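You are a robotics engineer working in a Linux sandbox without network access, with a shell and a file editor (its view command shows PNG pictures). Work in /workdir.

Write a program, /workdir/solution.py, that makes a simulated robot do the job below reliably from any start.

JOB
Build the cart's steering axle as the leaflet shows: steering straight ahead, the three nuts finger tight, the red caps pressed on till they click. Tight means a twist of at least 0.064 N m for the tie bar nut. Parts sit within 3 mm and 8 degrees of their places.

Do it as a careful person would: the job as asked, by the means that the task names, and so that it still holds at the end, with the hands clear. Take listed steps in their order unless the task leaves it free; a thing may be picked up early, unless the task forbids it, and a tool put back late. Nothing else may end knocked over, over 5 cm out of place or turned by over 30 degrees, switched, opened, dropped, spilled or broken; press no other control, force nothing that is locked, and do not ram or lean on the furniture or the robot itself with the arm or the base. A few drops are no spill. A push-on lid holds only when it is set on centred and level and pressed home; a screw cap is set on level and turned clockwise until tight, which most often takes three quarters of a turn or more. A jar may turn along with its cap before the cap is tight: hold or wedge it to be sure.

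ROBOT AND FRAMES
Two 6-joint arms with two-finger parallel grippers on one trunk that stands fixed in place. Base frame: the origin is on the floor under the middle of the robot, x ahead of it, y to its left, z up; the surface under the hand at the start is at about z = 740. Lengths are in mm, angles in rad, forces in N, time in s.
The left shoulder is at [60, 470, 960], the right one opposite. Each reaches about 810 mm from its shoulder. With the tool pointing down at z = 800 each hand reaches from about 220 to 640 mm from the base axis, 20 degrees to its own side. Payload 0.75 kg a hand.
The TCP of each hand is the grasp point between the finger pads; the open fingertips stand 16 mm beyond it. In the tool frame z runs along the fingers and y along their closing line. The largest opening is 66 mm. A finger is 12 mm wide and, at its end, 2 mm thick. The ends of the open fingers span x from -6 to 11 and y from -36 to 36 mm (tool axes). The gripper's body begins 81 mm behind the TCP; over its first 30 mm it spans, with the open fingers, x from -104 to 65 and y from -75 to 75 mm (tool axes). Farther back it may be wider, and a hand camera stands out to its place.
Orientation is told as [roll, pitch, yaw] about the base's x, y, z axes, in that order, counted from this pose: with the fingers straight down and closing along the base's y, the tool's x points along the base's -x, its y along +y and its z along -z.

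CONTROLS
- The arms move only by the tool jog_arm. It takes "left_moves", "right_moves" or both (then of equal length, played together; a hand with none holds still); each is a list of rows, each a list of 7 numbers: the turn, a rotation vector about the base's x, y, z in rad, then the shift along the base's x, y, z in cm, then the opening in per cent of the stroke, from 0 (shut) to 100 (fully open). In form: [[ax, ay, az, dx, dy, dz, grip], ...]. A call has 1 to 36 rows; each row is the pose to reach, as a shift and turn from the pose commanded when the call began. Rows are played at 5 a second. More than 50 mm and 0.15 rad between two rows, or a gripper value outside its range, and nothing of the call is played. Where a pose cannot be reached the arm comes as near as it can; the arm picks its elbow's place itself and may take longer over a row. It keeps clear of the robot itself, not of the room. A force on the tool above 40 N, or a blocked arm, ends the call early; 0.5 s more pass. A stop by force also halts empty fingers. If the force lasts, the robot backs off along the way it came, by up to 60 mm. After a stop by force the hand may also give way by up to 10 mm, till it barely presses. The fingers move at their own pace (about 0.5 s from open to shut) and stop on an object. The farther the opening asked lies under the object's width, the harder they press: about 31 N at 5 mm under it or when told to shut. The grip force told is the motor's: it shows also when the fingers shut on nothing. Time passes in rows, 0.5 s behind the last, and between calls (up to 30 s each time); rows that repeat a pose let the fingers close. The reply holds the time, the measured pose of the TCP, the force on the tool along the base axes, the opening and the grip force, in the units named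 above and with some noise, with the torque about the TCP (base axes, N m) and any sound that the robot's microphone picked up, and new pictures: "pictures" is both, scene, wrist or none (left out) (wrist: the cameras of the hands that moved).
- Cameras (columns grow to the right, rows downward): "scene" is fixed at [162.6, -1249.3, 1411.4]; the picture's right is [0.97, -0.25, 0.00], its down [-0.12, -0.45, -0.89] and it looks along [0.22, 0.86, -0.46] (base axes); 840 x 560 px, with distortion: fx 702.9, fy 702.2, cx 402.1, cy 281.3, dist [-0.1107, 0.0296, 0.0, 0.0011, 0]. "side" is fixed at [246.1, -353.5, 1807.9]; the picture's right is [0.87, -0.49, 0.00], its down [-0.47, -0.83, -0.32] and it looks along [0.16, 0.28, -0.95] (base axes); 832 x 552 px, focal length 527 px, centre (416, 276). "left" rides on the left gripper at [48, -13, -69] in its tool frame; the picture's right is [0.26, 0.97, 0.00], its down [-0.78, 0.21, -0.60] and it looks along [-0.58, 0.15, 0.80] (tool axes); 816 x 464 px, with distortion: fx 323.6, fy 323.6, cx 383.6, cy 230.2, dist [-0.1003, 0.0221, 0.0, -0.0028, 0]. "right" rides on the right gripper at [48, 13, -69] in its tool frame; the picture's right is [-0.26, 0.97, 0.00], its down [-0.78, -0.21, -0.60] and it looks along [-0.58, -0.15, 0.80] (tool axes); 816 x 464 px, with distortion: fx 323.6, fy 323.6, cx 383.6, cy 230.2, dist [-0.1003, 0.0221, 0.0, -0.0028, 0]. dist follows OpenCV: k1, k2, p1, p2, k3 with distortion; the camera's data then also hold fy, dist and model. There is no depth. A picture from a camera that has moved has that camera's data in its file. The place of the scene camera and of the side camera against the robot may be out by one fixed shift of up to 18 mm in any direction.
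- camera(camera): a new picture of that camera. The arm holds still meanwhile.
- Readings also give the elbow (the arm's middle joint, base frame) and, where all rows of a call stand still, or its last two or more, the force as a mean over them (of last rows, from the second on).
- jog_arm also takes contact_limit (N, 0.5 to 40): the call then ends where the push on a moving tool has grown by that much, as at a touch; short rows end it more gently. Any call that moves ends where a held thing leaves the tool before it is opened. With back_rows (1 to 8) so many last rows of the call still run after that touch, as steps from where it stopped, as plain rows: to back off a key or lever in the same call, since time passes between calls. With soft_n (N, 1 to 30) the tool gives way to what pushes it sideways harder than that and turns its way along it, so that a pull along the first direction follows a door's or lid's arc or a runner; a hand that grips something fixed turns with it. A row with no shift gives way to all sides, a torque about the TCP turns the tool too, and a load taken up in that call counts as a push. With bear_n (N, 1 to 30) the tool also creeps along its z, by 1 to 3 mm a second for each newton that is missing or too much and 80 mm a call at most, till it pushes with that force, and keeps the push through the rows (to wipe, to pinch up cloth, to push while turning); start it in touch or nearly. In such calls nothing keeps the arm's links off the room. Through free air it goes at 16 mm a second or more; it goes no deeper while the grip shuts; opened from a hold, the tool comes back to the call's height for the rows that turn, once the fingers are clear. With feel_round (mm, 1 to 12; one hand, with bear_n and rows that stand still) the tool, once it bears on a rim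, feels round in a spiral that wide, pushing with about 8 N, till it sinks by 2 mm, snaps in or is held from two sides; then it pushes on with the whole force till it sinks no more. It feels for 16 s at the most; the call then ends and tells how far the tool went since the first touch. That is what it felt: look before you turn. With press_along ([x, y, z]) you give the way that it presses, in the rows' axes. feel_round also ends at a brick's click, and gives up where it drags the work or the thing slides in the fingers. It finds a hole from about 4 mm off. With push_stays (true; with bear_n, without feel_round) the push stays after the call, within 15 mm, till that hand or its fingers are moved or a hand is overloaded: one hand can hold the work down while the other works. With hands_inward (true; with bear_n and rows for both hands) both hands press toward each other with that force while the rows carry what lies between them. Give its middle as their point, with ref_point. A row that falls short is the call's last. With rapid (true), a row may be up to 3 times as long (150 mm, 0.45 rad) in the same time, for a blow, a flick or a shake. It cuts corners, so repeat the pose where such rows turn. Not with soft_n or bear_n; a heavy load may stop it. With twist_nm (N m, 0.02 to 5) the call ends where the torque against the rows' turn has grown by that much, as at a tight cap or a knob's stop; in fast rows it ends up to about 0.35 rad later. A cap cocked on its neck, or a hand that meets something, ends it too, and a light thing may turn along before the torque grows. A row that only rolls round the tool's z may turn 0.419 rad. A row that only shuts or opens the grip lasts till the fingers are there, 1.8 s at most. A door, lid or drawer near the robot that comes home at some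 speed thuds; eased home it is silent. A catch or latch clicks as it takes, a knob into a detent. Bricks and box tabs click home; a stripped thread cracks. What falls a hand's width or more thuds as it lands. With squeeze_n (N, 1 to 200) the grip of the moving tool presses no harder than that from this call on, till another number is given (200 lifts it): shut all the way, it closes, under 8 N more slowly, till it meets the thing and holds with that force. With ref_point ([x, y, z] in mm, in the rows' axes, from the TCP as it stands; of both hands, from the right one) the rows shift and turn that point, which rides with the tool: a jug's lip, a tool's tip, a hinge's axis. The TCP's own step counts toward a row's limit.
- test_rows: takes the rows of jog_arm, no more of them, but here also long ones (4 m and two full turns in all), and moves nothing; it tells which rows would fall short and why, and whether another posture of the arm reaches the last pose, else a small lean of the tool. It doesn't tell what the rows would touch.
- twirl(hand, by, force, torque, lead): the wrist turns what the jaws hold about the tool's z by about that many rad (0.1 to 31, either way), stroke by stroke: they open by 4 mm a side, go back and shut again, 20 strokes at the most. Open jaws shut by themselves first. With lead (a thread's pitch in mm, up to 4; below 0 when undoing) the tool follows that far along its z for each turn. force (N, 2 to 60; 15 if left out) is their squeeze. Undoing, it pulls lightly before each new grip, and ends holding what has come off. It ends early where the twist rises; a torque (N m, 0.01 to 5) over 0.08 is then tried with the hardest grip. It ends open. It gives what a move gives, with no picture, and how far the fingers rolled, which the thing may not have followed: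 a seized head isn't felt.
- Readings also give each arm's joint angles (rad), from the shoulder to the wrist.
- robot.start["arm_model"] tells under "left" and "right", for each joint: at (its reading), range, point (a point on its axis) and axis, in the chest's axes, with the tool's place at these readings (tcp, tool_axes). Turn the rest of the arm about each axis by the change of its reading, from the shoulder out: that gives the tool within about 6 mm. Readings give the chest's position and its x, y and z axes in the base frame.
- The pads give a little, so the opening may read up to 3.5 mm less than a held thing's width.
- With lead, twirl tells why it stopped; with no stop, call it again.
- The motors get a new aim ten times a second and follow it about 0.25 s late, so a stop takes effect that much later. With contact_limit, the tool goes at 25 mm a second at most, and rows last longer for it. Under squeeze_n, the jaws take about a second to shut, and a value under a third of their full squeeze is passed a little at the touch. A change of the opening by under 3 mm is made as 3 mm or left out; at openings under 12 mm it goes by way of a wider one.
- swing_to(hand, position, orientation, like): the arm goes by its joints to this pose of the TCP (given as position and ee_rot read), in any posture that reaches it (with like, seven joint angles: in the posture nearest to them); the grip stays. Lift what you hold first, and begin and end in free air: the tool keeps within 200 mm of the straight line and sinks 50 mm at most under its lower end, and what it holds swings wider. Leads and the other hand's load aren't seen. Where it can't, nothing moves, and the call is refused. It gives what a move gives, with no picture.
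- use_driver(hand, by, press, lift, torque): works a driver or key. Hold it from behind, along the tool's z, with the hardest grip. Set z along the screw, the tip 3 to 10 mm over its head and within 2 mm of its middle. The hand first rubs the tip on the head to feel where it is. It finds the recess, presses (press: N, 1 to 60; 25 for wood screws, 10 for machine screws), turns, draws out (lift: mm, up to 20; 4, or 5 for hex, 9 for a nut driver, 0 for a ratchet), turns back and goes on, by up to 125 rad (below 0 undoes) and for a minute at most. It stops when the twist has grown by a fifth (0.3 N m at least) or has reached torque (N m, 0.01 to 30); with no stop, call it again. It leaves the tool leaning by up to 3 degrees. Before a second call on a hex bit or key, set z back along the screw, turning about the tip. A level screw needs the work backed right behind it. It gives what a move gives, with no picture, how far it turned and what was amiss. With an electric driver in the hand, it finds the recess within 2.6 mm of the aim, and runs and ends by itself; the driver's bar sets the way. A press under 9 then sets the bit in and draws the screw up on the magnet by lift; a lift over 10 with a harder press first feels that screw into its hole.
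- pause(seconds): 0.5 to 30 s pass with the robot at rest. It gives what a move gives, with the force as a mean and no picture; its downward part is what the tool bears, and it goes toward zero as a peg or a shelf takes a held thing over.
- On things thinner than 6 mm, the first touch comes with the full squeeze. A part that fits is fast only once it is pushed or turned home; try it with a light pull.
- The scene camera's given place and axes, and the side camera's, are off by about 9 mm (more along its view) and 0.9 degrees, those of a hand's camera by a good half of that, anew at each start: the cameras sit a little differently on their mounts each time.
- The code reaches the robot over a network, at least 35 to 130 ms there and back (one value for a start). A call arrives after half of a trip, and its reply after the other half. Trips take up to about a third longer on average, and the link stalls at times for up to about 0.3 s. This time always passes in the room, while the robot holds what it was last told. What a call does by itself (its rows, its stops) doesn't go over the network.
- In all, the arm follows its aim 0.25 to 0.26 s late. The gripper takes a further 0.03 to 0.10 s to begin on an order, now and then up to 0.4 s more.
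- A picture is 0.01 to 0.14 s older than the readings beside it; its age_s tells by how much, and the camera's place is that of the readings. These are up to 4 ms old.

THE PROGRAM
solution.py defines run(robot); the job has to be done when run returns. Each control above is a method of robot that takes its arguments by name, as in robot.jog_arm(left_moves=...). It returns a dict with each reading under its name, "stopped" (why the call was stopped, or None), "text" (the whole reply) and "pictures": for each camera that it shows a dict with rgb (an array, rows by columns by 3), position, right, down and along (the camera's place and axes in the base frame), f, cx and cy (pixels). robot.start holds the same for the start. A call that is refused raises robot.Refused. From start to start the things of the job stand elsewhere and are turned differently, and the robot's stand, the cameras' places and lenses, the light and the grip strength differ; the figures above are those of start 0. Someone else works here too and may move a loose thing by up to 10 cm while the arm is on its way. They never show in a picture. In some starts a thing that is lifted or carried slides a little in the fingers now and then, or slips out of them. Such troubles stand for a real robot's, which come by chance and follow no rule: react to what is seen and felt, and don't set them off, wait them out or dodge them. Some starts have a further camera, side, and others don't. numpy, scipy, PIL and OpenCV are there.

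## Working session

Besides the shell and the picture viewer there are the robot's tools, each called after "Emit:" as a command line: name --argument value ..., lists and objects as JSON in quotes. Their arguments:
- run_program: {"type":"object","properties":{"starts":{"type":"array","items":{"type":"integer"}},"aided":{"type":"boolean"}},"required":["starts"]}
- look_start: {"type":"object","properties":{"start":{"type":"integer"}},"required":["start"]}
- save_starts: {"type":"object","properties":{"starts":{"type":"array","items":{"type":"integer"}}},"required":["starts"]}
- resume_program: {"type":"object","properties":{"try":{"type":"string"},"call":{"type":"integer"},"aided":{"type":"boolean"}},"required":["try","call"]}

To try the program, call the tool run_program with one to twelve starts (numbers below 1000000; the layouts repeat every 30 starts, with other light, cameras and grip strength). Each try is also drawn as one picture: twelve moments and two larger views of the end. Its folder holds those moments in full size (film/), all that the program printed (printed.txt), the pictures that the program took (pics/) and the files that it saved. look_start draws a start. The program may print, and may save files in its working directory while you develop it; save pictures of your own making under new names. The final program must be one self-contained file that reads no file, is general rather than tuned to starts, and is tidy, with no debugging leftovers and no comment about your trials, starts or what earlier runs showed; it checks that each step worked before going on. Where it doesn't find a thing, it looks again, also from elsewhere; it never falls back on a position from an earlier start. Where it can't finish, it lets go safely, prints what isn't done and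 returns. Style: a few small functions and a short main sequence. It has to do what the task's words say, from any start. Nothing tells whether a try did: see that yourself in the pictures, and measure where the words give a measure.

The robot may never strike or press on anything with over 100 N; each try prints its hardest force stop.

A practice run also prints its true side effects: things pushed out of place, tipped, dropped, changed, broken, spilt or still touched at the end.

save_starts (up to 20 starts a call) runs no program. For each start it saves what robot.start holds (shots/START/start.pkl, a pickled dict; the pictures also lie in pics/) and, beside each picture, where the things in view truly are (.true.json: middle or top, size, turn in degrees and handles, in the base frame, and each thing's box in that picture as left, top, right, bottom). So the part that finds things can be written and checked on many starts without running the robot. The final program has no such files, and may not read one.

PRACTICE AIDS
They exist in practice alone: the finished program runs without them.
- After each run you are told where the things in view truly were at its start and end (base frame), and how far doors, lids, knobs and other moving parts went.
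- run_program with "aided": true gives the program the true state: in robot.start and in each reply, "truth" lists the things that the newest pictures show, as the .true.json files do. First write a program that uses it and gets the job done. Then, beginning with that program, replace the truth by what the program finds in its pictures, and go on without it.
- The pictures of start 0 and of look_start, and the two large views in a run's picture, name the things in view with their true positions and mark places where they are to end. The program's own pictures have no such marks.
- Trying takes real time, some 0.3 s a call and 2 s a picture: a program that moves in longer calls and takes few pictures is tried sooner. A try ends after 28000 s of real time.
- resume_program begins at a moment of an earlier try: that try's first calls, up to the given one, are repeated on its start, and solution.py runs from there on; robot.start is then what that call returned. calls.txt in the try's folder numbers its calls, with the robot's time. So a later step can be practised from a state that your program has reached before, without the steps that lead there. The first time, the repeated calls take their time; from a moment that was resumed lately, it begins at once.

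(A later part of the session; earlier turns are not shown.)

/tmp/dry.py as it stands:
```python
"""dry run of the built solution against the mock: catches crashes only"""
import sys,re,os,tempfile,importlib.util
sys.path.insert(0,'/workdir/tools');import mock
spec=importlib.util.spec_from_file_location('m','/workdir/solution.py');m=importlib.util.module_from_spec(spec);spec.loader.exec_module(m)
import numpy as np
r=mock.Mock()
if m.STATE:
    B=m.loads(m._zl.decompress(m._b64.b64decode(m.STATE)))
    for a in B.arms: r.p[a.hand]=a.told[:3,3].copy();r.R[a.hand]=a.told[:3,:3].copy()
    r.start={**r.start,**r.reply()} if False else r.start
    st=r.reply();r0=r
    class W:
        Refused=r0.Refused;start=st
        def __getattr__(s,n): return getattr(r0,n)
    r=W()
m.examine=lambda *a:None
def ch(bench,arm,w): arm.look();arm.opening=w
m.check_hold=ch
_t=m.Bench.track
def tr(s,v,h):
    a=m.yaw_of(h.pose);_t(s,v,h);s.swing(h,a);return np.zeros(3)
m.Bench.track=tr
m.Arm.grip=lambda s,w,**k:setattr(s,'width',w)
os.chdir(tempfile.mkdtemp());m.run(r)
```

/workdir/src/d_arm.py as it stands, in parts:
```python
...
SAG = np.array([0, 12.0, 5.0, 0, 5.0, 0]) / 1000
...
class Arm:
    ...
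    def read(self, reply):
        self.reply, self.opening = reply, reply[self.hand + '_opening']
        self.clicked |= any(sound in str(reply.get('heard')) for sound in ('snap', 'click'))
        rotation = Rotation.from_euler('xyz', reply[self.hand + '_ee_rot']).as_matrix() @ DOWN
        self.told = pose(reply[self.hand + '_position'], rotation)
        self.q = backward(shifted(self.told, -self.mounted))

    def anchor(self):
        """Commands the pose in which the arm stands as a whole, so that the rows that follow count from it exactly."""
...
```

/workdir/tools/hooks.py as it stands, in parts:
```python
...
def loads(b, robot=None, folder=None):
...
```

```bash
cd /workdir && cat src/j_fastening.py src/k_main.py; cat tools/build.py; cat tools/watchdog.txt; ls tools
```

```text
# ---------------------------------------------------------------- caps, nuts and steering

PITCH, SIXTH, ROLL, TWIST = 1.25, np.pi / 3, 2.62, 0.13
NUT_START, NUT_HOME, NUT_ROOM = 27.3, 20.0, 30.0
NUT_POINT = np.array([2.5, 0, PAD[2]])


def press_home(bench, cap):
    """Presses a cap with the shut fingertips, ever harder, till it clicks."""
    plan = plan_touch(bench, carry(cap.pose, Z * CAP.height))
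    arm, tool = plan.arm, plan.tool
    tips = FINGERTIPS @ tool[:3, :3].T
    touching = pose(carry(cap.pose, Z * CAP.height) - np.average(tips, 0, np.exp(-2 * tips[:, 2])), tool[:3, :3])
    for forces in ((14, 22, 29), (29, 30)):
        arm.width = 0
        travel(bench, arm, shifted(touching, Z * 20), picture=True)
        seen = shifted(touching, bench.track(arm.look(), bench.beam))
        arm.slide(shifted(seen, Z * 5))
        arm.trim(shifted(seen, Z * 4), tolerance=1.5)
        for force in forces:
            if not arm.clicked:
                arm.bear(force)
                say('bear', force, gap(seen, arm.tool()) * [1, 1, 1, 57, 57, 57], arm.reply[arm.hand + '_force'], arm.clicked)  # dev
        arm.rise(50, touch=True)
        arm.anchor()
        if arm.clicked:
            return
    check_seat(bench, arm, cap, cap.seat)
    raise Trouble('a red cap does not click')


def fit_cap(bench, seat):
    cap = fit(bench, CAP, seat)
    if not cap.fast and not any(arm.clicked for arm in bench.arms):
        press_home(bench, cap)
    cap.fast = True
    for arm in bench.arms:
        arm.clicked = False


def bites(arm):
    """Turns a nut that is held on its stud. Tells whether a light pull shows that the thread has taken."""
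    if arm.q[5] > 0.6:
        arm.roll(-arm.q[5])
    arm.roll(ROLL - arm.q[5], -Z)
    low = arm.tool()
    for height in (10, 15):
        arm.slide(shifted(low, Z * height), touch=True)
        say('pull', height, gap(low, arm.tool())[:3], arm.reply[arm.hand + '_force'], arm.opening)  # dev
        risen = arm.tool()[2, 3] - low[2, 3]
        if risen < height - 4 and arm.push < -4:
            return arm.slide(low, touch=True)
        if risen > 7.5:
            break
    return False


def start_nut(bench, plan, seat):
    arm, nut = plan.arm, plan.arm.load
    next(goal for goal, _ in offers(bench, plan, seat, 6) if bites(arm))
    let_go(arm, NUT_ROOM - PLAY, HOVER)
    check_seat(bench, arm, nut, seat)


def take_nut(bench, arm, nut, tool, higher):
    """Rolls the open hand back by whole flats of the nut, and shuts it on the nut, clear of the washer. Tells whether it has it."""
    start = arm.q[5] - (arm.q[5] + ROLL + 0.2) // SIXTH * SIXTH
    arm.roll(start - arm.q[5], pictures='wrist')
    link, height = nut.seat.host, max(nut.seat.place[2] + 2, NUT_HOME + 4.5) + higher
    shift = bench.track(arm.look(), link, 0.45)
    goal = pose(carry(link.pose, (LEVER, 0, height)) + shift, tool[:3, :3] @ turn(Z * (start - arm.joints(tool)[5])))
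    arm.slide(goal @ pose(-NUT_POINT))
    arm.trim(goal, pose(NUT_POINT), 1.5, 6)
    arm.grip(0)
    say('nut taken', gap(goal, arm.tool() @ pose(NUT_POINT)) * [1, 1, 1, 57, 57, 57], 'opening', arm.opening, 'height', round(nut.seat.place[2] - NUT_HOME, 1))  # dev
    return on_nut(arm)


def on_nut(arm):
    return 11 < arm.opening < 15.5


def stroke(arm, nut, angle, proof):
    """Turns the held nut on, and draws its stud toward the steering angle meanwhile. Tells whether the twist stopped it."""
    start, height, link = arm.q[5], nut.seat.place[2], nut.seat.host
    by, step = (1.8, 0.08) if proof else (ROLL - start, 0.4 if height > NUT_HOME + 1.6 else 0.16)
    draw = link.pose[:3, 1] * np.clip(LEVER * (angle - yaw_of(link.pose)), -4, 4) * (not proof)
    orbit = arm.tool()[:3, :3] @ (turn(Z * by) @ NUT_POINT - NUT_POINT)
    free = arm.roll(by, draw - orbit - Z * by * PITCH / (2 * np.pi), step, twist_nm=TWIST)
    nut.seat.place = (LEVER, 0, max(height - (arm.q[5] - start) * PITCH / (2 * np.pi), NUT_HOME))
    say('stroke', proof, round(arm.q[5] - start, 2), free, arm.opening, arm.reply[arm.hand + '_force'], arm.reply[arm.hand + '_torque'], nut_truth(arm))  # dev
    return not free and on_nut(arm)


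def tighten(bench, nut, angle):
    """Runs a nut down by strokes of the wrist, till the twist stops a stroke and then a slow one with a new grip."""
    plan = plan_touch(bench, carry(nut.seat.host.pose, (LEVER, 0, NUT_HOME)))
    arm, tool = plan.arm, plan.tool
    arm.width, stopped, higher, misses = NUT_ROOM, False, 0.0, 0
    say('tighten', arm.hand, 'lean', round(np.degrees(angle_between(tool[:3, 2], -Z))), 'bend', arm.joints(tool)[2].round(2))  # dev
    travel(bench, arm, shifted(tool, Z * 25))
    for _ in range(22):
        if take_nut(bench, arm, nut, tool, higher):
            proof, misses = stopped, 0
            stopped = stroke(arm, nut, angle, proof)
            nut.fast = bool(proof and stopped and nut.seat.place[2] < NUT_HOME + 2.5)
        else:
            higher, misses = np.clip(higher + (1.5 if arm.opening > 13 else -1.5), -3, 4.5), misses + 1
        arm.grip(NUT_ROOM)
        arm.rise(HOVER if nut.fast else 12, picture=nut.fast)
        if nut.fast:
            bench.track(arm.look(), nut.seat.host, 0.3)
            return
        if misses > 3:
            bench.strike_off(nut)
            raise Trouble('the nut is not on its stud')
    raise Trouble('the nut does not get tight')


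def fit_nut(bench, seat):
    nut = fit_on_stud(bench, NUT, seat, start_nut)
    if not nut.fast:
        mark(bench, 'tighten')  # dev
        tighten(bench, nut, handy_angle(bench, seat.host))


def fit_on_stud(bench, kind, seat, method=slide_on):
    """Swings a link to where its stud is handy, and fits a part on that."""
    recover(bench, seat)
    angle, link = handy_angle(bench, seat.host), bench.of(YOKE)[0] if bench.tied else seat.host
    if abs(angle - yaw_of(seat.host.pose)) > 0.15 and not bench.occupant(kind, seat):
        stands_at(bench, link, angle, 0.1)
    return fit(bench, kind, seat, method)


def steer(bench, link, angle, tolerance):
    """Swings a link to an angle by its handle, watching it, as the arm may give way before the link does."""
    plan = feasible(plan_haul(bench, link, pose(link.pose[:3, 3], turn(Z * angle))), link)
    arm, aim, way = plan.arm, yaw_of(link.pose), np.sign(angle - yaw_of(link.pose))
    take_hold(bench, link, plan)
    own, arm.load = inverse(arm.held), None
    for _ in range(30):
        left = way * (angle - yaw_of(link.pose))
        if left < tolerance / 2 or not arm.holds(plan.width) or abs(aim - yaw_of(link.pose)) > 0.5:
            break
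        step = way * np.clip(left - 0.03 * (left > 0.1), 0.015, 0.3)
        aim += step
        bench.swing(link, yaw_of(link.pose) + step)
        arm.follow([arm.joints(pose(link.pose[:3, 3] + turn(Z * aim) @ own[:3, 3], link.pose[:3, :3] @ own[:3, :3]))], picture=True, touch=True)
        bench.track(arm.look(), link, 0.3)
        say('steer', round(np.degrees(aim), 1), arm.reply[arm.hand + '_force'], arm.opening)  # dev
    let_go(arm, plan.width + 5, HOVER)


def stands_at(bench, link, angle, tolerance):
    """Looks whether a link stands at an angle, and steers it there if it does not."""
    place = carry(link.pose, (40, 0, 0))
    bench.track(look_at(bench, bench.nearest_arm(place), place, 170, floor=20), link, 0.45)
    stands = abs(yaw_of(link.pose) - angle) < tolerance
    if not stands:
        steer(bench, link, angle, tolerance)
    return stands


def set_steering(bench, angle, tolerance):
    """Sets the steering to an angle, till all three links are seen to stand so."""
    mark(bench, 'set_steering')  # dev
    for slack in np.linspace(1, 1.8, 6):
        if all([stands_at(bench, bench.of(kind)[0], angle, tolerance * slack) for kind in (YOKE, RIGHT_KNUCKLE, LEFT_KNUCKLE)]):
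            return
    raise Stuck('the steering does not stay where it is set')


def links(bench):
    return [bench.of(kind)[0] for kind in LINKS]


# ---------------------------------------------------------------- the leaflet's steps

def insist(bench, step, *arguments):
    """Repeats a step till it goes through without trouble."""
    for _ in range(8):
        try:
            return step(bench, *arguments)
        except Trouble as trouble:
            reason = str(trouble)
            print(f'Trying again, as {reason}.')
    raise Stuck(reason)


def survey(bench):
    for arm in bench.arms:
        insist(bench, calibrate, arm)
    bench.find_leaflet()
    bench.take_stock(bench.views, bench.missing())
    event('survey', bench.views)  # dev
    bench.views = []


def fit_collars(bench):
    for y in PINS:
        insist(bench, fit, COLLAR, Seat(bench.beam, (0, y, BEAM_TOP), 50))


def fit_links(bench):
    for kind, y in ((YOKE, PINS[1]), (RIGHT_KNUCKLE, PINS[0]), (LEFT_KNUCKLE, PINS[2])):
        insist(bench, fit, kind, Seat(bench.beam, (0, y, BEAM_TOP + 8), 42))


def fit_caps(bench):
    for y in PINS:
        insist(bench, fit_cap, Seat(bench.beam, (0, y, BEAM_TOP + 40), 10))


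def fit_spacers(bench):
    for link in links(bench):
        insist(bench, fit_on_stud, SPACER, Seat(link, (LEVER, 0, PLATE), STUD_TOP - PLATE))


def fit_tie_bar(bench):
    def attempt(bench):
        recover(bench, seat)
        if not bench.occupant(TIE_BAR, seat):
            set_steering(bench, handy_angle(bench, seat.host), 0.012)
        fit(bench, TIE_BAR, seat)
    seat = Seat(bench.of(YOKE)[0], (LEVER, 0, 14), STUD_TOP - 14)
    insist(bench, attempt)


def fit_washers(bench):
    for link in links(bench):
        insist(bench, fit_on_stud, WASHER, Seat(link, (LEVER, 0, 18), STUD_TOP - 18, 4))


def fit_nuts(bench):
    for link in links(bench)[::-1]:
        insist(bench, fit_nut, Seat(link, (LEVER, 0, NUT_START), STUD_TOP - NUT_START))


def fit_drawbar_pin(bench):
    insist(bench, set_steering, 0, 0.05)
    insist(bench, fit, DRAWBAR_PIN, Seat(bench.of(YOKE)[0], (-78, 0, PLATE - 30), 30))


def set_straight(bench):
    insist(bench, set_steering, 0, 0.018)


STEPS = [(survey, 'finding the parts'), (fit_collars, 'the thrust collars'), (fit_links, 'the yoke and the knuckles'),
         (fit_caps, 'the red caps'), (fit_spacers, 'the spacers'), (fit_tie_bar, 'the tie bar'), (fit_washers, 'the washers'),
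         (fit_nuts, 'the nuts'), (fit_drawbar_pin, 'the drawbar pin'), (set_straight, 'steering straight ahead')]


def withdraw(bench):
    """Lays down what the hands hold and takes them clear."""
    with contextlib.suppress(Trouble):
        recover(bench)
    for arm in bench.arms:
        with contextlib.suppress(Trouble):
            park(bench, arm)


def run(robot):
    bench = Bench([Arm(robot, 'right'), Arm(robot, 'left')]) if not STATE else resumed(robot)  # dev
    bench = Bench([Arm(robot, 'right'), Arm(robot, 'left')])  # final
    for rank, (step, _) in enumerate(STEPS):
        if rank < getattr(bench, 'rank', 0): continue  # dev
        bench.rank = rank  # dev
        try:
            step(bench)
        except (Stuck, robot.Refused) as reason:
            print(f'Stopped, as {reason}. Not done: {", ".join(words for _, words in STEPS[rank:])}.')
            break
    else:
        print('The steering axle is built.')
    withdraw(bench)
    mark(bench, 'end')  # dev
"""usage: build.py [limit_s] [extra.py] [state_file] | build.py final"""
import sys,glob,re,base64,zlib
src=''.join(open(f).read() for f in sorted(glob.glob('/workdir/src/*.py')))
a=sys.argv[1:]
if a[:1]==['final']:
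    src='\n'.join(l.replace('  # final','') for l in src.split('\n') if not l.rstrip().endswith('# dev'))
else:
    src='\n'.join(l for l in src.split('\n') if not l.rstrip().endswith('# final'))
    for f in a[1:]:
        if f.endswith('.py'): src+='\n'+open(f).read()
    st=[f for f in a if f.endswith('.pkl')]
    call=int(re.search(r'state_(\d+)',st[0]).group(1)) if st else 0
    src+=open('/workdir/tools/hooks.py').read().replace('CALL0',str(call))
    src+='STATE = %r\n'%(base64.b64encode(zlib.compress(open(st[0],'rb').read())) if st else None)
    src+=open('/workdir/tools/watchdog.txt').read().replace('LIMIT_S',a[0])
    print('resume at',call)
compile(src,'solution.py','exec');open('/workdir/solution.py','w').write(src)

import threading as _th, os as _os, sys as _sys, time as _time, ctypes as _ct
_plain_run = run
def run(robot, limit=LIMIT_S):
    main = _th.get_ident(); done = _th.Event()
    def dog():
        if not done.wait(limit):
            print('WATCHDOG', flush=True)
            _ct.pythonapi.PyThreadState_SetAsyncExc(_ct.c_ulong(main), _ct.py_object(KeyboardInterrupt))
            if not done.wait(90): _os._exit(3)
    _th.Thread(target=dog, daemon=True).start()
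    t = _time.time()
    try: _plain_run(robot)
    finally:
        done.set(); print('real s', round(_time.time() - t), 'cpu s', round(_time.process_time()))
build.py
dry.py
ev.py
exp.sh
exp1.py
fingerfit.py
fitkin.py
geo.py
hooks.py
jigfit.py
kin.py
lib.py
mock.py
o2.py
ortho.py
r1.py
redo.py
sfm.py
shape.py
sub.py
watchdog.txt
x1.py
x2.py
x3.py
x4.py
x5.py
x_survey.py
```

```bash
cd /workdir && cat tools/hooks.py tools/dry.py tools/r1.py tools/ev.py; sed -n 1,80p tools/lib.py
```

```text
# ================= development hooks =================
import pickle as _pk, io as _io, base64 as _b64, zlib as _zl, time as _tm, traceback as _tb
np.set_printoptions(precision=2, suppress=True, linewidth=200)
LOG = dict(views=[], calls=[], events=[])
CALLS = [CALL0]
class Counted:
    def __init__(s, r): s._r = r; s.start = r.start; s.Refused = r.Refused
    def __getattr__(s, n):
        f = getattr(s._r, n)
        def g(**k):
            o = f(**k); CALLS[0] += 1
            LOG['calls'].append((CALLS[0], n, k, {a: b for a, b in o.items() if a not in ('pictures',)}))
            if o.get('stopped') or any('out of reach' in a for a in o): say('CALL', n, o.get('stopped'), [a for a in o if 'out of reach' in a])
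            for a in o:
                if not a.startswith(('left_', 'right_', 'left j', 'right j', 'chest', 'time_s', 'stopped', 'text', 'pictures', 'stops so far', 'truth', 'right joints allow', 'left joints allow')): say('KEY', a, o[a])
            return o
        return g
def say(*a): print(f'[{CALLS[0]} {LOG["calls"][-1][3]["time_s"] if LOG["calls"] else 0:.0f}s]', *a, flush=True)
_look0 = Arm.look
def _look(s):
    v = _look0(s); v.call, v.hand = CALLS[0], s.hand; LOG['views'].append(dumps(v)); return v
Arm.look = _look
KINDS = {k.name: k for k in list(globals().values()) if isinstance(k, Kind)}
def _new(name): return object.__new__(globals()[name])
class _P(_pk.Pickler):
    def __init__(s, f, light): super().__init__(f); s.light = light
    def persistent_id(s, o):
        if o is _new: return ('new',)
        if isinstance(o, Kind): return ('kind', o.name)
        if isinstance(o, Counted): return ('robot',)
        if isinstance(o, View): return ('view', {k: v for k, v in o.__dict__.items() if k not in ('rgb', 'smooth', 'signals', 'fingers')})
    def reducer_override(s, o):
        for c, drop in ((Arm, ('robot', 'reply')), (Part, ()), (Seat, ()), (Bench, ('views',))):
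            if isinstance(o, c): return _new, (c.__name__,), {k: v for k, v in o.__dict__.items() if k not in drop}
        return NotImplemented
Part.seat = None
Part.fast = False
def nut_truth(arm): return [(t['name'][-6:], t['centre'], t['yaw'], t['tilt']) for t in arm.reply.get('truth', []) if 'nut' in t['name'] and t['centre'][2] > 790]
Arm.lead = -SAG
Arm.clicked = False
def dumps(o):
    f = _io.BytesIO(); _P(f, True).dump(o); return f.getvalue()
def loads(b, robot=None, folder=None):
    class U(_pk.Unpickler):
        def persistent_load(s, p):
            if p[0] == 'kind': return KINDS[p[1]]
            if p[0] == 'robot': return robot
            if p[0] == 'new': return _new
            o = object.__new__(dict(view=View, arm=Arm, part=Part, bench=Bench)[p[0]]); o.__dict__.update(p[1])
            if p[0] == 'arm':
                o.robot, o.load = robot, None
                if robot: o.read(robot.start)
            if p[0] == 'bench':
                o.views = []; o.beam = Part(BEAM, np.eye(4)); o.lost = np.zeros(3)
                for a, i in zip(o.arms, o.load): a.load = None if i is None else o.parts[i]
            if p[0] == 'view':
                o.signals = {}; o.fingers = [(FINGERS[side], o.tool @ pose(Y * side * o.opening / 2)) for side in FINGERS]
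                o.__class__ = LazyView; o.folder = folder
            return o
    o = U(_io.BytesIO(b)).load()
    if isinstance(o, Bench):
        o.views = []
        for a in o.arms:
            a.robot = robot
            if robot: a.read(robot.start)
    return o
class LazyView(View):
    def __getattr__(s, n):
        if n not in ('rgb', 'smooth'): raise AttributeError(n)
        s.rgb = cv2.imread(picfile(s.folder, s.call, s.hand))[..., ::-1].copy(); s.smooth = cv2.GaussianBlur(s.rgb, (0, 0), 0.9)
        return s.__dict__[n]
def mark(bench, name):
    say('MARK', name); open(f'state_{CALLS[0]:04d}.pkl', 'wb').write(dumps(bench))
def event(*a): LOG['events'].append(dumps((CALLS[0], *a)))
def resumed(robot):
    b = loads(_zl.decompress(_b64.b64decode(STATE)), robot)
    if 'fixup' in globals(): fixup(b)
    return b
_inner_run = run
def run(robot):
    try: _inner_run(Counted(robot))
    except BaseException: _tb.print_exc()
    finally: open('log.pkl', 'wb').write(dumps(LOG))
"""Dry run of the built solution against a mock with joint play and sag (no contact, no real pictures): catches crashes only."""
import sys,re,os,tempfile,importlib.util
sys.path.insert(0,'/workdir/tools');import mock
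spec=importlib.util.spec_from_file_location('m','/workdir/solution.py');m=importlib.util.module_from_spec(spec);spec.loader.exec_module(m)
import numpy as np
B=m.loads(m._zl.decompress(m._b64.b64decode(m.STATE)));A={a.hand:a for a in B.arms}
class M(mock.Mock):
    def __init__(s):
        super().__init__();s.s0=s.start;s.c={h:a.command.copy() for h,a in A.items()};s.q={h:a.q.copy() for h,a in A.items()};s.sync()
    def sync(s):
        for h,a in A.items(): T=m.forward(s.q[h]);s.p[h]=T[:3,3]+a.mounted;s.R[h]=T[:3,:3]
    def jog_arm(s,left_moves=None,right_moves=None,pictures=None,**k):
        hs=[]
        for h,rows in(('left',left_moves),('right',right_moves)):
            if rows is None: continue
            a=np.array([[0]*7]+rows,float);assert 1<=len(rows)<=36;assert np.linalg.norm(np.diff(a[:,3:6],axis=0),axis=1).max()<=5.0001
            T=m.forward(s.c[h])
            for r in a[1:]:
                s.c[h]=m.backward(m.pose(T[:3,3]+r[3:6]*10,m.turn(r[:3])@T[:3,:3]));s.q[h]=np.clip(s.q[h],s.c[h]+m.SAG-m.FRICTION,s.c[h]+m.SAG+m.FRICTION)
            s.g[h]=max(a[-1,6]*.66,13);hs.append(h)
        s.sync();return {**s.reply(hs if pictures else ()),**({'heard':'snap'} if 'bear_n' in k else {}),**({'stopped':'twist'} if 'twist_nm' in k and len(left_moves or right_moves)>20 else {})}
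    def swing_to(s,hand,position,orientation,like):
        h=hand;s.c[h]=m.backward(m.pose(np.array(position)-A[h].mounted,m.Rotation.from_euler('xyz',orientation).as_matrix()@m.DOWN));s.q[h]=np.clip(s.q[h],s.c[h]+m.SAG-m.FRICTION,s.c[h]+m.SAG+m.FRICTION);s.sync();return s.reply()
r0=M()
class W:
    Refused=r0.Refused;start=r0.reply()
    def __getattr__(s,n): return getattr(r0,n)
m.examine=lambda *a:None
def ch(bench,arm,w): arm.look();arm.opening=w
m.check_hold=ch;m.Arm.holds=lambda s,w:True
_t=m.Bench.track
def tr(s,v,h,*x):
    a=m.yaw_of(h.pose);_t(s,v,h);s.swing(h,a);return np.zeros(3)
m.Bench.track=tr
_c=m.seat_score
m.seat_score=lambda *a:(_c(*a),1)[1]
_b=m.bites
m.bites=lambda a:(_b(a),True)[1]
os.chdir(tempfile.mkdtemp());m.run(W())
def fixup(b):
    b.rank = 7
    for a in b.arms:
        a.lead = -SAG; a.anchor()
    a = b.arms[1]; T = forward(a.command)
    for v in ([0.09,0,0],[0.12,0,0],[0.15,0,0],[0.19,0,0],[0,0,0.15],[0,0,0.19]):
        try:
            a.robot.jog_arm(left_moves=[[*(T[:3,2]*0.4), *v, 50],[0,0,0,0,0,0,50]]); say('roll ok', v)
        except a.robot.Refused as e: say('refused', v, e)
"""ev.py RUN TAG[,TAG] [first last] [-k kind] [-e]: overlays of logged events"""
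exec(open('/workdir/tools/lib.py').read())
a=sys.argv[1:];ev='-e' in a;kd=a[a.index('-k')+1] if '-k' in a else '';n=int(a[a.index('-n')+1]) if '-n' in a else 200
lo,hi=(int(a[2]),int(a[3])) if len(a)>3 and a[2].isdigit() else (0,1e9)
ims=[]
for r in a[0].split(','):
  for e in getlog(r)['events']:
    if e[1] in a[1].split(',') and lo<=e[0]<=hi and kd in e[2].name:
        _,tag,kind,T,views,parts,i=e;scene=[(JIG,np.eye(4))]+[(p.kind.solids,p.pose) for j,p in enumerate(parts) if j!=i]
        for v in views:
            im=overlay(v,kind,T,scene,r=kind.radius*(1.8 if kind.turns>1 else 1.1),n=n if kind.turns>1 else 2*n);cv2.putText(im,f'{r[-2:]} {e[0]} {tag}',(2,12),0,.4,(255,255,255));ims.append(im)
            if ev:
                P=Patch(v,carry(T,kind.middle),kind.radius*1.8,scene);x=P.channels.transpose(1,2,0).clip(0,255).astype('uint8')[...,::-1]
                y=np.repeat(((P.evidence(kind.colour)+1)*127).astype('uint8')[...,None],3,2);ims.append(cv2.resize(np.vstack([x,y]),(len(im)//2,len(im))))
tile(ims)
import glob,pickle,sys,time,os
for _f in sorted(glob.glob('/workdir/src/*.py')): exec(compile(open(_f).read(),_f,'exec'))
np.set_printoptions(precision=2,suppress=True,linewidth=200)
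def draw(v,Es,s=1,gamma=.6):
    im=cv2.resize((255*(v.rgb[...,::-1]/255.)**gamma).astype('uint8'),None,fx=s,fy=s,interpolation=cv2.INTER_CUBIC)
    for (own,n,pl,f),T in Es:
      for a,b,k in zip(v.pixels(carry(T,own)),v.distort(pl),f):
        a=tuple(((a+.5)*s-.5).round().astype(int))
        if k: cv2.line(im,a,tuple(((b+.5)*s-.5).round().astype(int)),(0,0,255))
        cv2.circle(im,a,0 if s<3 else 1,(0,255,0) if k else (255,0,255),-1)
    return im[::-1,::-1].copy()
def tile(ims,path='/workdir/v/a.png',width=1700):
    rows=[[]]
    for i in ims:
        if rows[-1] and sum(a.shape[1] for a in rows[-1])+i.shape[1]>width: rows.append([])
        rows[-1].append(i)
    W=max(sum(i.shape[1] for i in r) for r in rows);out=[]
    for r in rows:
        H=max(i.shape[0] for i in r);a=np.hstack([np.pad(i,((0,H-len(i)),(0,0),(0,0))) for i in r]);out.append(np.pad(a,((0,2),(0,W-a.shape[1]),(0,0))))
    cv2.imwrite(path,np.vstack(out))
def dataset(run,hand,tags=('view',)):
    d=pickle.load(open(f'/workdir/runs/{run}/log.pkl','rb'))
    class R: start={**d['log'][0],'arm_model':d['model']}
    arm=Arm(R,hand);V=[]
    for e in d['log']:
        if e['hand']==hand and e['tag'] in tags and 'img' in e:
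            arm.read({**e,'pictures':{hand:{**e['cam'],'rgb':cv2.imread(f'/workdir/runs/{run}/'+e['img'])[...,::-1]}}});V.append(arm.look())
    return arm,V
RUNS=['006_start0','007_start13','007_start22','007_start34','007_start47']
import json
def truth(n):
    th={}
    for f in sorted(glob.glob(f'/workdir/shots/{n%30}/pics/*.true.json')):
        for t in json.load(open(f))['things']: th[t['name'],tuple(t['centre'])]=t
    o=np.array([t['centre'] for t in th.values() if t['name']=='steering tie bar'][0])-[151,0,16]
    return [{**t,'p':np.array(t['centre'])-o} for t in th.values()]
def calibrated(run):
    E=pickle.load(open('/workdir/v/errs.pkl','rb'));out=[]
    for hand in('left','right'):
        arm,V=dataset(run,hand);arm.errors=E[run,hand]
        for v in V: arm.place_view(v)
        out+=V
    return out
def sees(v,p,m=15): return bool(v.inside(v.pixels(p),m)) and np.isinf(cast(v.eye,unit(p+np.array([[0,0,0],[12,0,0],[-12,0,0],[0,12,0],[0,-12,0]])-v.eye),v.fingers)[0]).all()
def crop(v,p,r=20,n=120):
    u=v.pixels(p);k=r*323/carry(inverse(v.camera),p)[2]/n*2
    M=np.array([[-k,0,u[0]+k*n/2],[0,-k,u[1]+k*n/2]])
    return cv2.warpAffine((v.rgb*v.balance()).clip(0,255).astype('uint8')[...,::-1],M,(n,n),flags=cv2.INTER_CUBIC|cv2.WARP_INVERSE_MAP)
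def sweep(V,P,n=12,q=50):
    mid=P.reshape(-1,3).mean(0);st=[]
    for v in sorted(V,key=lambda v:norm(v.eye-mid)):
        u=v.pixels(P);ok=v.inside(u)&(norm(v.flat(P),axis=-1)<1.8)
        if ok.mean()<.15: continue
        s=P[::4,::4];free=np.isinf(cast(v.eye,unit(s.reshape(-1,3)-v.eye),v.fingers)[0]).reshape(s.shape[:2])
        ok&=cv2.resize(cv2.erode(free.astype('uint8'),np.ones((3,3))),P.shape[1::-1],interpolation=0)>0
        if ok.mean()<.15: continue
        st.append(np.where(ok[...,None],v.sample(v.rgb,u)*v.balance(),np.nan).astype('f4'))
        if len(st)>=n: break
    st=np.sort(np.array(st),0);k=(np.isfinite(st).sum(0,keepdims=True)-1).clip(0)*q//100
    return np.nan_to_num(np.take_along_axis(st,k,0)[0]).clip(0,255).astype('uint8')[...,::-1].copy()
def top(V,x0,x1,y0,y1,z,s,T=np.eye(4),tick=20,gamma=1,**k):
    A,B=np.meshgrid(np.arange(x1,x0,-1/s),np.arange(y1,y0,-1/s),indexing='ij')
    im=(255*(sweep(V,carry(T,np.stack([A,B,0*A+z],-1)),**k)/255.)**gamma).astype('uint8')
    for x in range(-(-x0//tick)*tick,x1,tick): cv2.line(im,(0,int((x1-x)*s)),(8,int((x1-x)*s)),(0,255,0));cv2.putText(im,str(x),(9,int((x1-x)*s)+4),0,.35,(255,0,0))
    for y in range(-(-y0//tick)*tick,y1,tick): cv2.line(im,(int((y1-y)*s),0),(int((y1-y)*s),8),(0,255,0));cv2.putText(im,str(y),(int((y1-y)*s)-10,18),0,.35,(255,0,0))
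    return im
def overlay(v,kind,T,scene,r=None,n=240,reach=2.5):
    p=carry(T,kind.middle);u=v.pixels(p);k=(r or kind.radius*1.4)*323/carry(inverse(v.camera),p)[2]/n*2
    M=np.array([[-k,0,u[0]+k*n/2],[0,-k,u[1]+k*n/2]])
    im=cv2.warpAffine((255*((v.rgb*v.balance()).clip(0,255)/255)**.7).astype('uint8')[...,::-1],M,(n,n),flags=cv2.INTER_CUBIC|cv2.WARP_INVERSE_MAP)
    own,nn,pl,f=v.edges(kind.solids,T,scene+[(kind.solids,T)],reach);to=lambda a:tuple(((M[:,2]-a)/k).round().astype(int))
    for a,b,g in zip(v.pixels(carry(T,own)),v.distort(pl),f):
        if g: cv2.line(im,to(a),to(b),(0,0,255))
        cv2.circle(im,to(a),0,(0,255,0) if g else (255,0,255),-1)
    return im
exec(open('/workdir/tools/hooks.py').read().replace('CALL0','0'))
def folder(r): return glob.glob(f'/workdir/runs/{r}*')[0]
def getlog(r):
    f=folder(r);L=loads(open(f+'/log.pkl','rb').read(),None,f);L['events']=[loads(e,None,f) for e in L['events']];return L
def getstate(r,n=None):
```

```bash
cd /workdir && cp -r src bak/src_024 && python3 tools/build.py 2400 tools/r1.py runs/017_start0/state_0497.pkl; timeout 60 python3 tools/dry.py 2>&1 | cut -c1-200 | head -60
cat > /tmp/rk4.py <<'E'
def fixup(b):
    b.rank = 1
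    for a in b.arms:
        a.lead = -SAG; a.anchor()
E
python3 tools/build.py 2400 /tmp/rk4.py v/s0/state_0034.pkl; timeout 150 python3 tools/dry.py > /tmp/dry.txt 2>&1; grep -v "track\|at grasp\|gripped\|down \|lined\|threading" /tmp/dry.txt | cut -c1-200 | head -80
```

```text
resume at 497
[500 0s] roll ok [0.09, 0, 0]
[501 0s] roll ok [0.12, 0, 0]
[502 0s] roll ok [0.15, 0, 0]
[503 0s] roll ok [0.19, 0, 0]
[504 0s] roll ok [0, 0, 0.15]
[505 0s] roll ok [0, 0, 0.19]
[507 0s] track yoke 0.04 [-0.32 -0.51 -0.01] -6.9
[511 0s] at grasp [-0.  0. -0. -0.  0.  0.]
[512 0s] gripped [-0. -0. -0. -0.  0.  0.] 13 of 32.0
[513 0s] track yoke 0.04 [-0.39 -0.67 -0.19] 17.9
[513 0s] steer 19.1 [0.7, -0.2, -0.4] 13
[514 0s] track yoke 0.03 [-0.16 -0.14  0.03] 35.3
[514 0s] steer 36.3 [0.7, -0.2, -0.4] 13
[515 0s] track yoke 0.05 [-0.19 -0.12  0.13] 48.0
[515 0s] steer 48.7 [0.7, -0.2, -0.4] 13
[518 0s] MARK nut
[520 0s] plan right 3.2 False [-72.  80.  -0.] tilt 8
[523 0s] at grasp [-0.06  0.01 -0.02  0.    0.01 -0.  ]
[524 0s] gripped [-0.06  0.01 -0.02  0.    0.01  0.  ] 13 of 13.0
[528 0s] set down [ 0.01 -0.01 -1.   -0.   -0.   -0.01]
[531 0s] MARK nut
[534 0s] plan left 0.3 True [ 53.96 199.06  60.  ] tilt 0
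[537 0s] at grasp [-0. -0.  0. -0.  0. -0.]
[539 0s] gripped [-0. -0. -3. -0.  0. -0.] 13 of 13.0
[542 0s] track left knuckle 0.03 [ 0.   -0.5   0.11] 48.8
[543 0s] lined up [0. 0.] [ 0.   0.   6.5 -0.  -0.   0. ]
[544 0s] threading [ 0.  0. -3.  0.  0.  0.] rise 3.0 [-0.8, -0.1, -0.3]
[546 0s] pull 10 [-0. -0. 10.] [-0.8, -0.1, -0.3] 13
[549 0s] track left knuckle 0.02 [-0.39 -0.15  0.04] 48.4
[549 0s] MARK tighten
[549 0s] tighten left lean 0 bend 0.97
[551 0s] track left knuckle 0.02 [ 0.39 -0.07 -0.02] 47.8
[553 0s] nut taken [ 0.05  0.07  0.   -0.    0.    0.01] opening 13 height 7.3
[554 0s] stroke False 4.7 True 13 [-0.8, -0.1, -0.3] [0.02, -0.02, -0.04] []
[557 0s] track left knuckle 0.02 [ 0.19 -0.1  -0.02] 47.3
[559 0s] nut taken [-0.01 -0.01  0.   -0.    0.    0.  ] opening 13 height 6.4
[560 0s] stroke False 5.23 True 13 [-0.8, -0.1, -0.3] [0.02, -0.02, -0.04] []
[563 0s] track left knuckle 0.01 [ 0.27 -0.25  0.05] 47.2
[565 0s] nut taken [-0.01 -0.01  0.   -0.    0.    0.  ] opening 13 height 5.3
[566 0s] stroke False 5.23 True 13 [-0.8, -0.1, -0.3] [0.02, -0.02, -0.04] []
[569 0s] track left knuckle 0.01 [ 0.52 -0.26 -0.04] 47.3
[571 0s] nut taken [-0.01 -0.01  0.   -0.    0.    0.  ] opening 13 height 4.3
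[572 0s] stroke False 5.23 True 13 [-0.8, -0.1, -0.3] [0.02, -0.02, -0.04] []
[575 0s] track left knuckle 0.02 [ 0.69 -0.39 -0.09] 47.2
[577 0s] nut taken [-0.01 -0.01  0.   -0.    0.    0.  ] opening 13 height 3.2
[578 0s] stroke False 5.23 True 13 [-0.8, -0.1, -0.3] [0.02, -0.02, -0.04] []
[581 0s] track left knuckle 0.01 [ 0.04 -0.27 -0.02] 46.5
[583 0s] nut taken [-0.01 -0.01  0.   -0.    0.    0.  ] opening 13 height 2.2
[584 0s] stroke False 5.23 True 13 [-0.8, -0.1, -0.3] [0.02, -0.02, -0.04] []
[587 0s] track left knuckle 0.01 [ 0.14 -0.12 -0.04] 46.2
[589 0s] nut taken [-0.01 -0.01  0.   -0.    0.    0.  ] opening 13 height 1.2
[590 0s] CALL jog_arm twist []
[591 0s] stroke False 5.23 False 13 [-0.8, -0.1, -0.3] [0.02, -0.02, -0.04] []
[594 0s] track left knuckle 0.01 [ 0.4  -0.05 -0.07] 46.8
[596 0s] nut taken [-0.01 -0.01  0.   -0.    0.    0.  ] opening 13 height 0.1
[597 0s] CALL jog_arm twist []
[598 0s] stroke True 1.8 False 13 [-0.8, -0.1, -0.3] [0.02, -0.02, -0.04] []
[600 0s] track left knuckle 0.05 [0.82 0.13 0.08] 46.7
[602 0s] track yoke 0.03 [ 1.49  0.94 -0.09] 47.0
[606 0s] at grasp [ 0.03 -0.03 -0.   -0.01 -0.01  0.  ]
resume at 34
[36 0s] MARK thrust collar
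[38 0s] plan left 2.6 False [-100.    40.    -0.1] tilt 4
[49 0s] MARK thrust collar
[53 0s] plan right 0.3 True [  -0.  -140.    24.7] tilt 0
[68 0s] seat thrust collar -0.84 0.0 [0. 0. 0.]
[68 0s] MARK thrust collar
[71 0s] plan left 2.1 True [-0.  -0.  24.7] tilt 23
[87 0s] seat thrust collar -0.79 0.0 [0. 0. 0.]
[87 0s] MARK thrust collar
[89 0s] plan left 0.3 True [ -0.  140.   24.7] tilt 0
[104 0s] seat thrust collar -0.69 0.04 [ 0.03 -0.01  0.6 ]
[104 0s] MARK yoke
[107 0s] plan right 1.0 True [-0.   0.  32.7] tilt 8
[122 0s] seat yoke -0.54 0.06 [-0.03 -0.07 -1.33]
[122 0s] MARK right knuckle
[124 0s] plan right 1.9 True [   0.  -140.    32.7] tilt 0
[138 0s] seat right knuckle -0.89 0.05 [ 0.1   0.03 -1.4 ]
[138 0s] MARK left knuckle
[141 0s] plan left 2.5 True [ -0.  140.   32.7] tilt 0
[155 0s] seat left knuckle -0.98 0.08 [-0.14 -0.1  -3.67]
[155 0s] MARK red cap
[157 0s] plan left 3.0 False [-100.   80.   -0.] tilt 7
[168 0s] MARK red cap
[171 0s] plan right 0.7 True [  -0.  -140.    64.7] tilt 8
[183 0s] seat red cap -1.0 0.04 [-0.04 -0.07 -2.58]
[186 0s] KEY heard snap
[186 0s] bear 14 [-0.  0.  5. -0.  0.  0.] [0.7, -0.2, -0.4] True
[188 0s] MARK red cap
[191 0s] plan left 2.5 True [ 0.   0.  64.7] tilt 23
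[203 0s] seat red cap -1.0 0.0 [0. 0. 0.]
[207 0s] KEY heard snap
[207 0s] bear 14 [-0.   -0.    5.    0.   -0.    0.02] [0.7, -0.2, -0.4] True
[209 0s] MARK red cap
[212 0s] plan left 2.5 True [  0.  140.   64.7] tilt 15
[224 0s] seat red cap -1.0 0.0 [0. 0. 0.]
[227 0s] KEY heard snap
[227 0s] bear 14 [-0.04 -0.04  5.   -0.01  0.01  0.01] [-0.8, -0.1, -0.3] True
[229 0s] MARK spacer
[231 0s] plan left 2.6 False [-100.   40.   -0.] tilt 0
[242 0s] MARK spacer
[245 0s] plan right 0.3 True [  80.  -140.    36.7] tilt 0
[258 0s] seat spacer -0.91 0.0 [0. 0. 0.]
[265 0s] steer -17.2 [0.7, -0.2, -0.4] 13
[266 0s] steer -34.4 [0.7, -0.2, -0.4] 13
[267 0s] steer -51.6 [0.7, -0.2, -0.4] 13
[268 0s] steer -61.3 [0.7, -0.2, -0.4] 13
[271 0s] MARK spacer
[274 0s] plan right 3.4 True [ 38.41 -70.18  36.7 ] tilt 30
[287 0s] seat spacer -0.84 0.0 [0. 0. 0.]
[295 0s] steer 17.2 [-0.8, -0.1, -0.3] 13
[296 0s] steer 34.4 [-0.8, -0.1, -0.3] 13
[297 0s] steer 48.7 [-0.8, -0.1, -0.3] 13
[300 0s] MARK spacer
[303 0s] plan left 9.4 True [ 52.8 200.1  36.7] tilt 37
[316 0s] seat spacer -0.88 0.0 [0. 0. 0.]
[316 0s] MARK set_steering
[325 0s] steer -17.2 [0.7, -0.2, -0.4] 13
[326 0s] steer -34.4 [0.7, -0.2, -0.4] 13
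[327 0s] steer -51.6 [0.7, -0.2, -0.4] 13
[328 0s] steer -59.6 [0.7, -0.2, -0.4] 13
[329 0s] steer -61.3 [0.7, -0.2, -0.4] 13
[340 0s] steer 31.5 [-0.8, -0.1, -0.3] 13
[341 0s] steer 14.3 [-0.8, -0.1, -0.3] 13
[342 0s] steer -2.9 [-0.8, -0.1, -0.3] 13
[343 0s] steer -20.1 [-0.8, -0.1, -0.3] 13
[344 0s] steer -37.2 [-0.8, -0.1, -0.3] 13
[345 0s] steer -54.4 [-0.8, -0.1, -0.3] 13
[346 0s] steer -59.6 [-0.8, -0.1, -0.3] 13
[347 0s] steer -61.3 [-0.8, -0.1, -0.3] 13
[355 0s] MARK tie bar
[358 0s] plan right 5.0 True [ 38.41 -70.18  46.7 ] tilt 31
[371 0s] seat tie bar -0.76 0.08 [-0.18 -0.02  0.51]
[371 0s] MARK washer
[373 0s] plan right 0.3 True [  38.41 -210.18   54.7 ] tilt 8
[385 0s] seat washer -0.87 0.08 [ 0.04 -0.02  0.99]
[385 0s] MARK washer
[387 0s] plan right 0.3 True [ 38.52 -70.11  54.7 ] tilt 0
[399 0s] seat washer -0.92 0.0 [0. 0. 0.]
[406 0s] steer -44.0 [0.7, -0.2, -0.4] 13
[407 0s] steer -26.8 [0.7, -0.2, -0.4] 13
```

```bash
cd /workdir && grep -n "spacer\|plan " runs/014_start0/printed.txt | tail -22 | cut -c1-170; cat > /tmp/k1.py <<'E'
exec(open('/workdir/tools/lib.py').read())
b=loads(open('/workdir/v/s0/state_0034.pkl','rb').read())
for p in b.parts: print(p.kind.name,p.middle,round(np.degrees(p.tilt)))
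E
python3 /tmp/k1.py
```

```text
62:[119] plan right 0.4 True [ 0.  -0.  32.7] tilt 0
81:[145] plan right 1.5 True [   0.  -140.    32.7] tilt 0
100:[168] plan left 1.6 True [ -0.  140.   32.7] tilt 0
118:[191] plan left 0.0 True [ -0.  140.   64.7] tilt 0
146:[216] plan left 1.4 True [ 0.  -0.  64.7] tilt 22
193:[243] plan left 3.0 False [-100.   80.   -0.] tilt 15
216:[259] plan right 0.1 True [   0.  -140.    64.7] tilt 0
299:[280] MARK spacer
302:[282] examine spacer 0.71 [-67.9  176.73   5.07] moved [-0.9  -0.2  -0.07] tilt 0
303:[282] plan right 2.2 True [80.   -0.56 36.7 ] tilt 30
328:[296] seat spacer 0.41 0.38 [-0.08  0.13  0.94]
329:[296] MARK spacer
333:[299] examine spacer 0.79 [-35.45 311.73   4.75] moved [ 0.45 -0.39 -0.36] tilt 0
334:[299] plan left 2.0 False [-100.   40.   -0.] tilt 0
350:[310] examine spacer 0.67 [-96.76  40.02   5.03] moved [ 0.25 -0.98  0.  ] tilt 0
354:[313] examine spacer 0.81 [-96.86  39.68   4.97] moved [-0.1  -0.34 -0.06] tilt 0
355:[313] plan right 0.0 True [  79.99 -138.89   36.7 ] tilt 0
405:[344] seat spacer 0.51 0.55 [-0.   -0.27  1.51]
406:[344] MARK spacer
410:[347] examine spacer 0.37 [  5.79 433.94  -4.44] moved [ 0.57  0.27 -0.09] tilt 90
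411:[347] plan left 6.8 True [ 80.   140.26  36.7 ] tilt 37
434:[360] seat spacer 0.1 0.55 [-0.17  0.07  0.8 ]
leaflet [348.   -48.56 116.59] 0
tie bar [152.71   0.21  15.72] 0
washer [ -42.84 -232.45    8.34] 0
washer [ -43.01 -284.5     8.44] 0
washer [ -42.93 -336.08    8.93] 0
left knuckle [122.94 291.13  15.98] 0
yoke [ 124.23 -406.06   15.84] 0
right knuckle [ 172.44 -248.73   16.05] 0
drawbar pin [-142.33 -127.03    9.65] 0
red cap [98.95 85.98  6.82] 0
red cap [ 74.79 171.12   6.67] 0
red cap [ -0.89 296.1    6.7 ] 0
spacer [-67.   176.93   5.14] 0
spacer [  5.22 433.67  -4.35] 90
spacer [-35.9  312.12   5.11] 0
thrust collar [-31.33 220.2    3.89] 0
thrust collar [-113.2   371.48    3.86] 0
nut [   5.66 -322.36    3.93] 0
nut [ -17.69 -492.19   -8.23] 0
nut [  17.66 -503.86   -8.25] 0
thrust collar [-124.14  302.32    4.32] 4
```

```bash
cd /workdir && python3 tools/build.py 6000 && (nohup sh -c 'for i in $(seq 1 250); do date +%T; free -m | sed -n 2p; ps -eo rss,pcpu,cmd --sort=-rss | head -4 | cut -c1-100; sleep 30; done' > /tmp/mon.txt 2>&1 &)
```

```text
resume at 0
```

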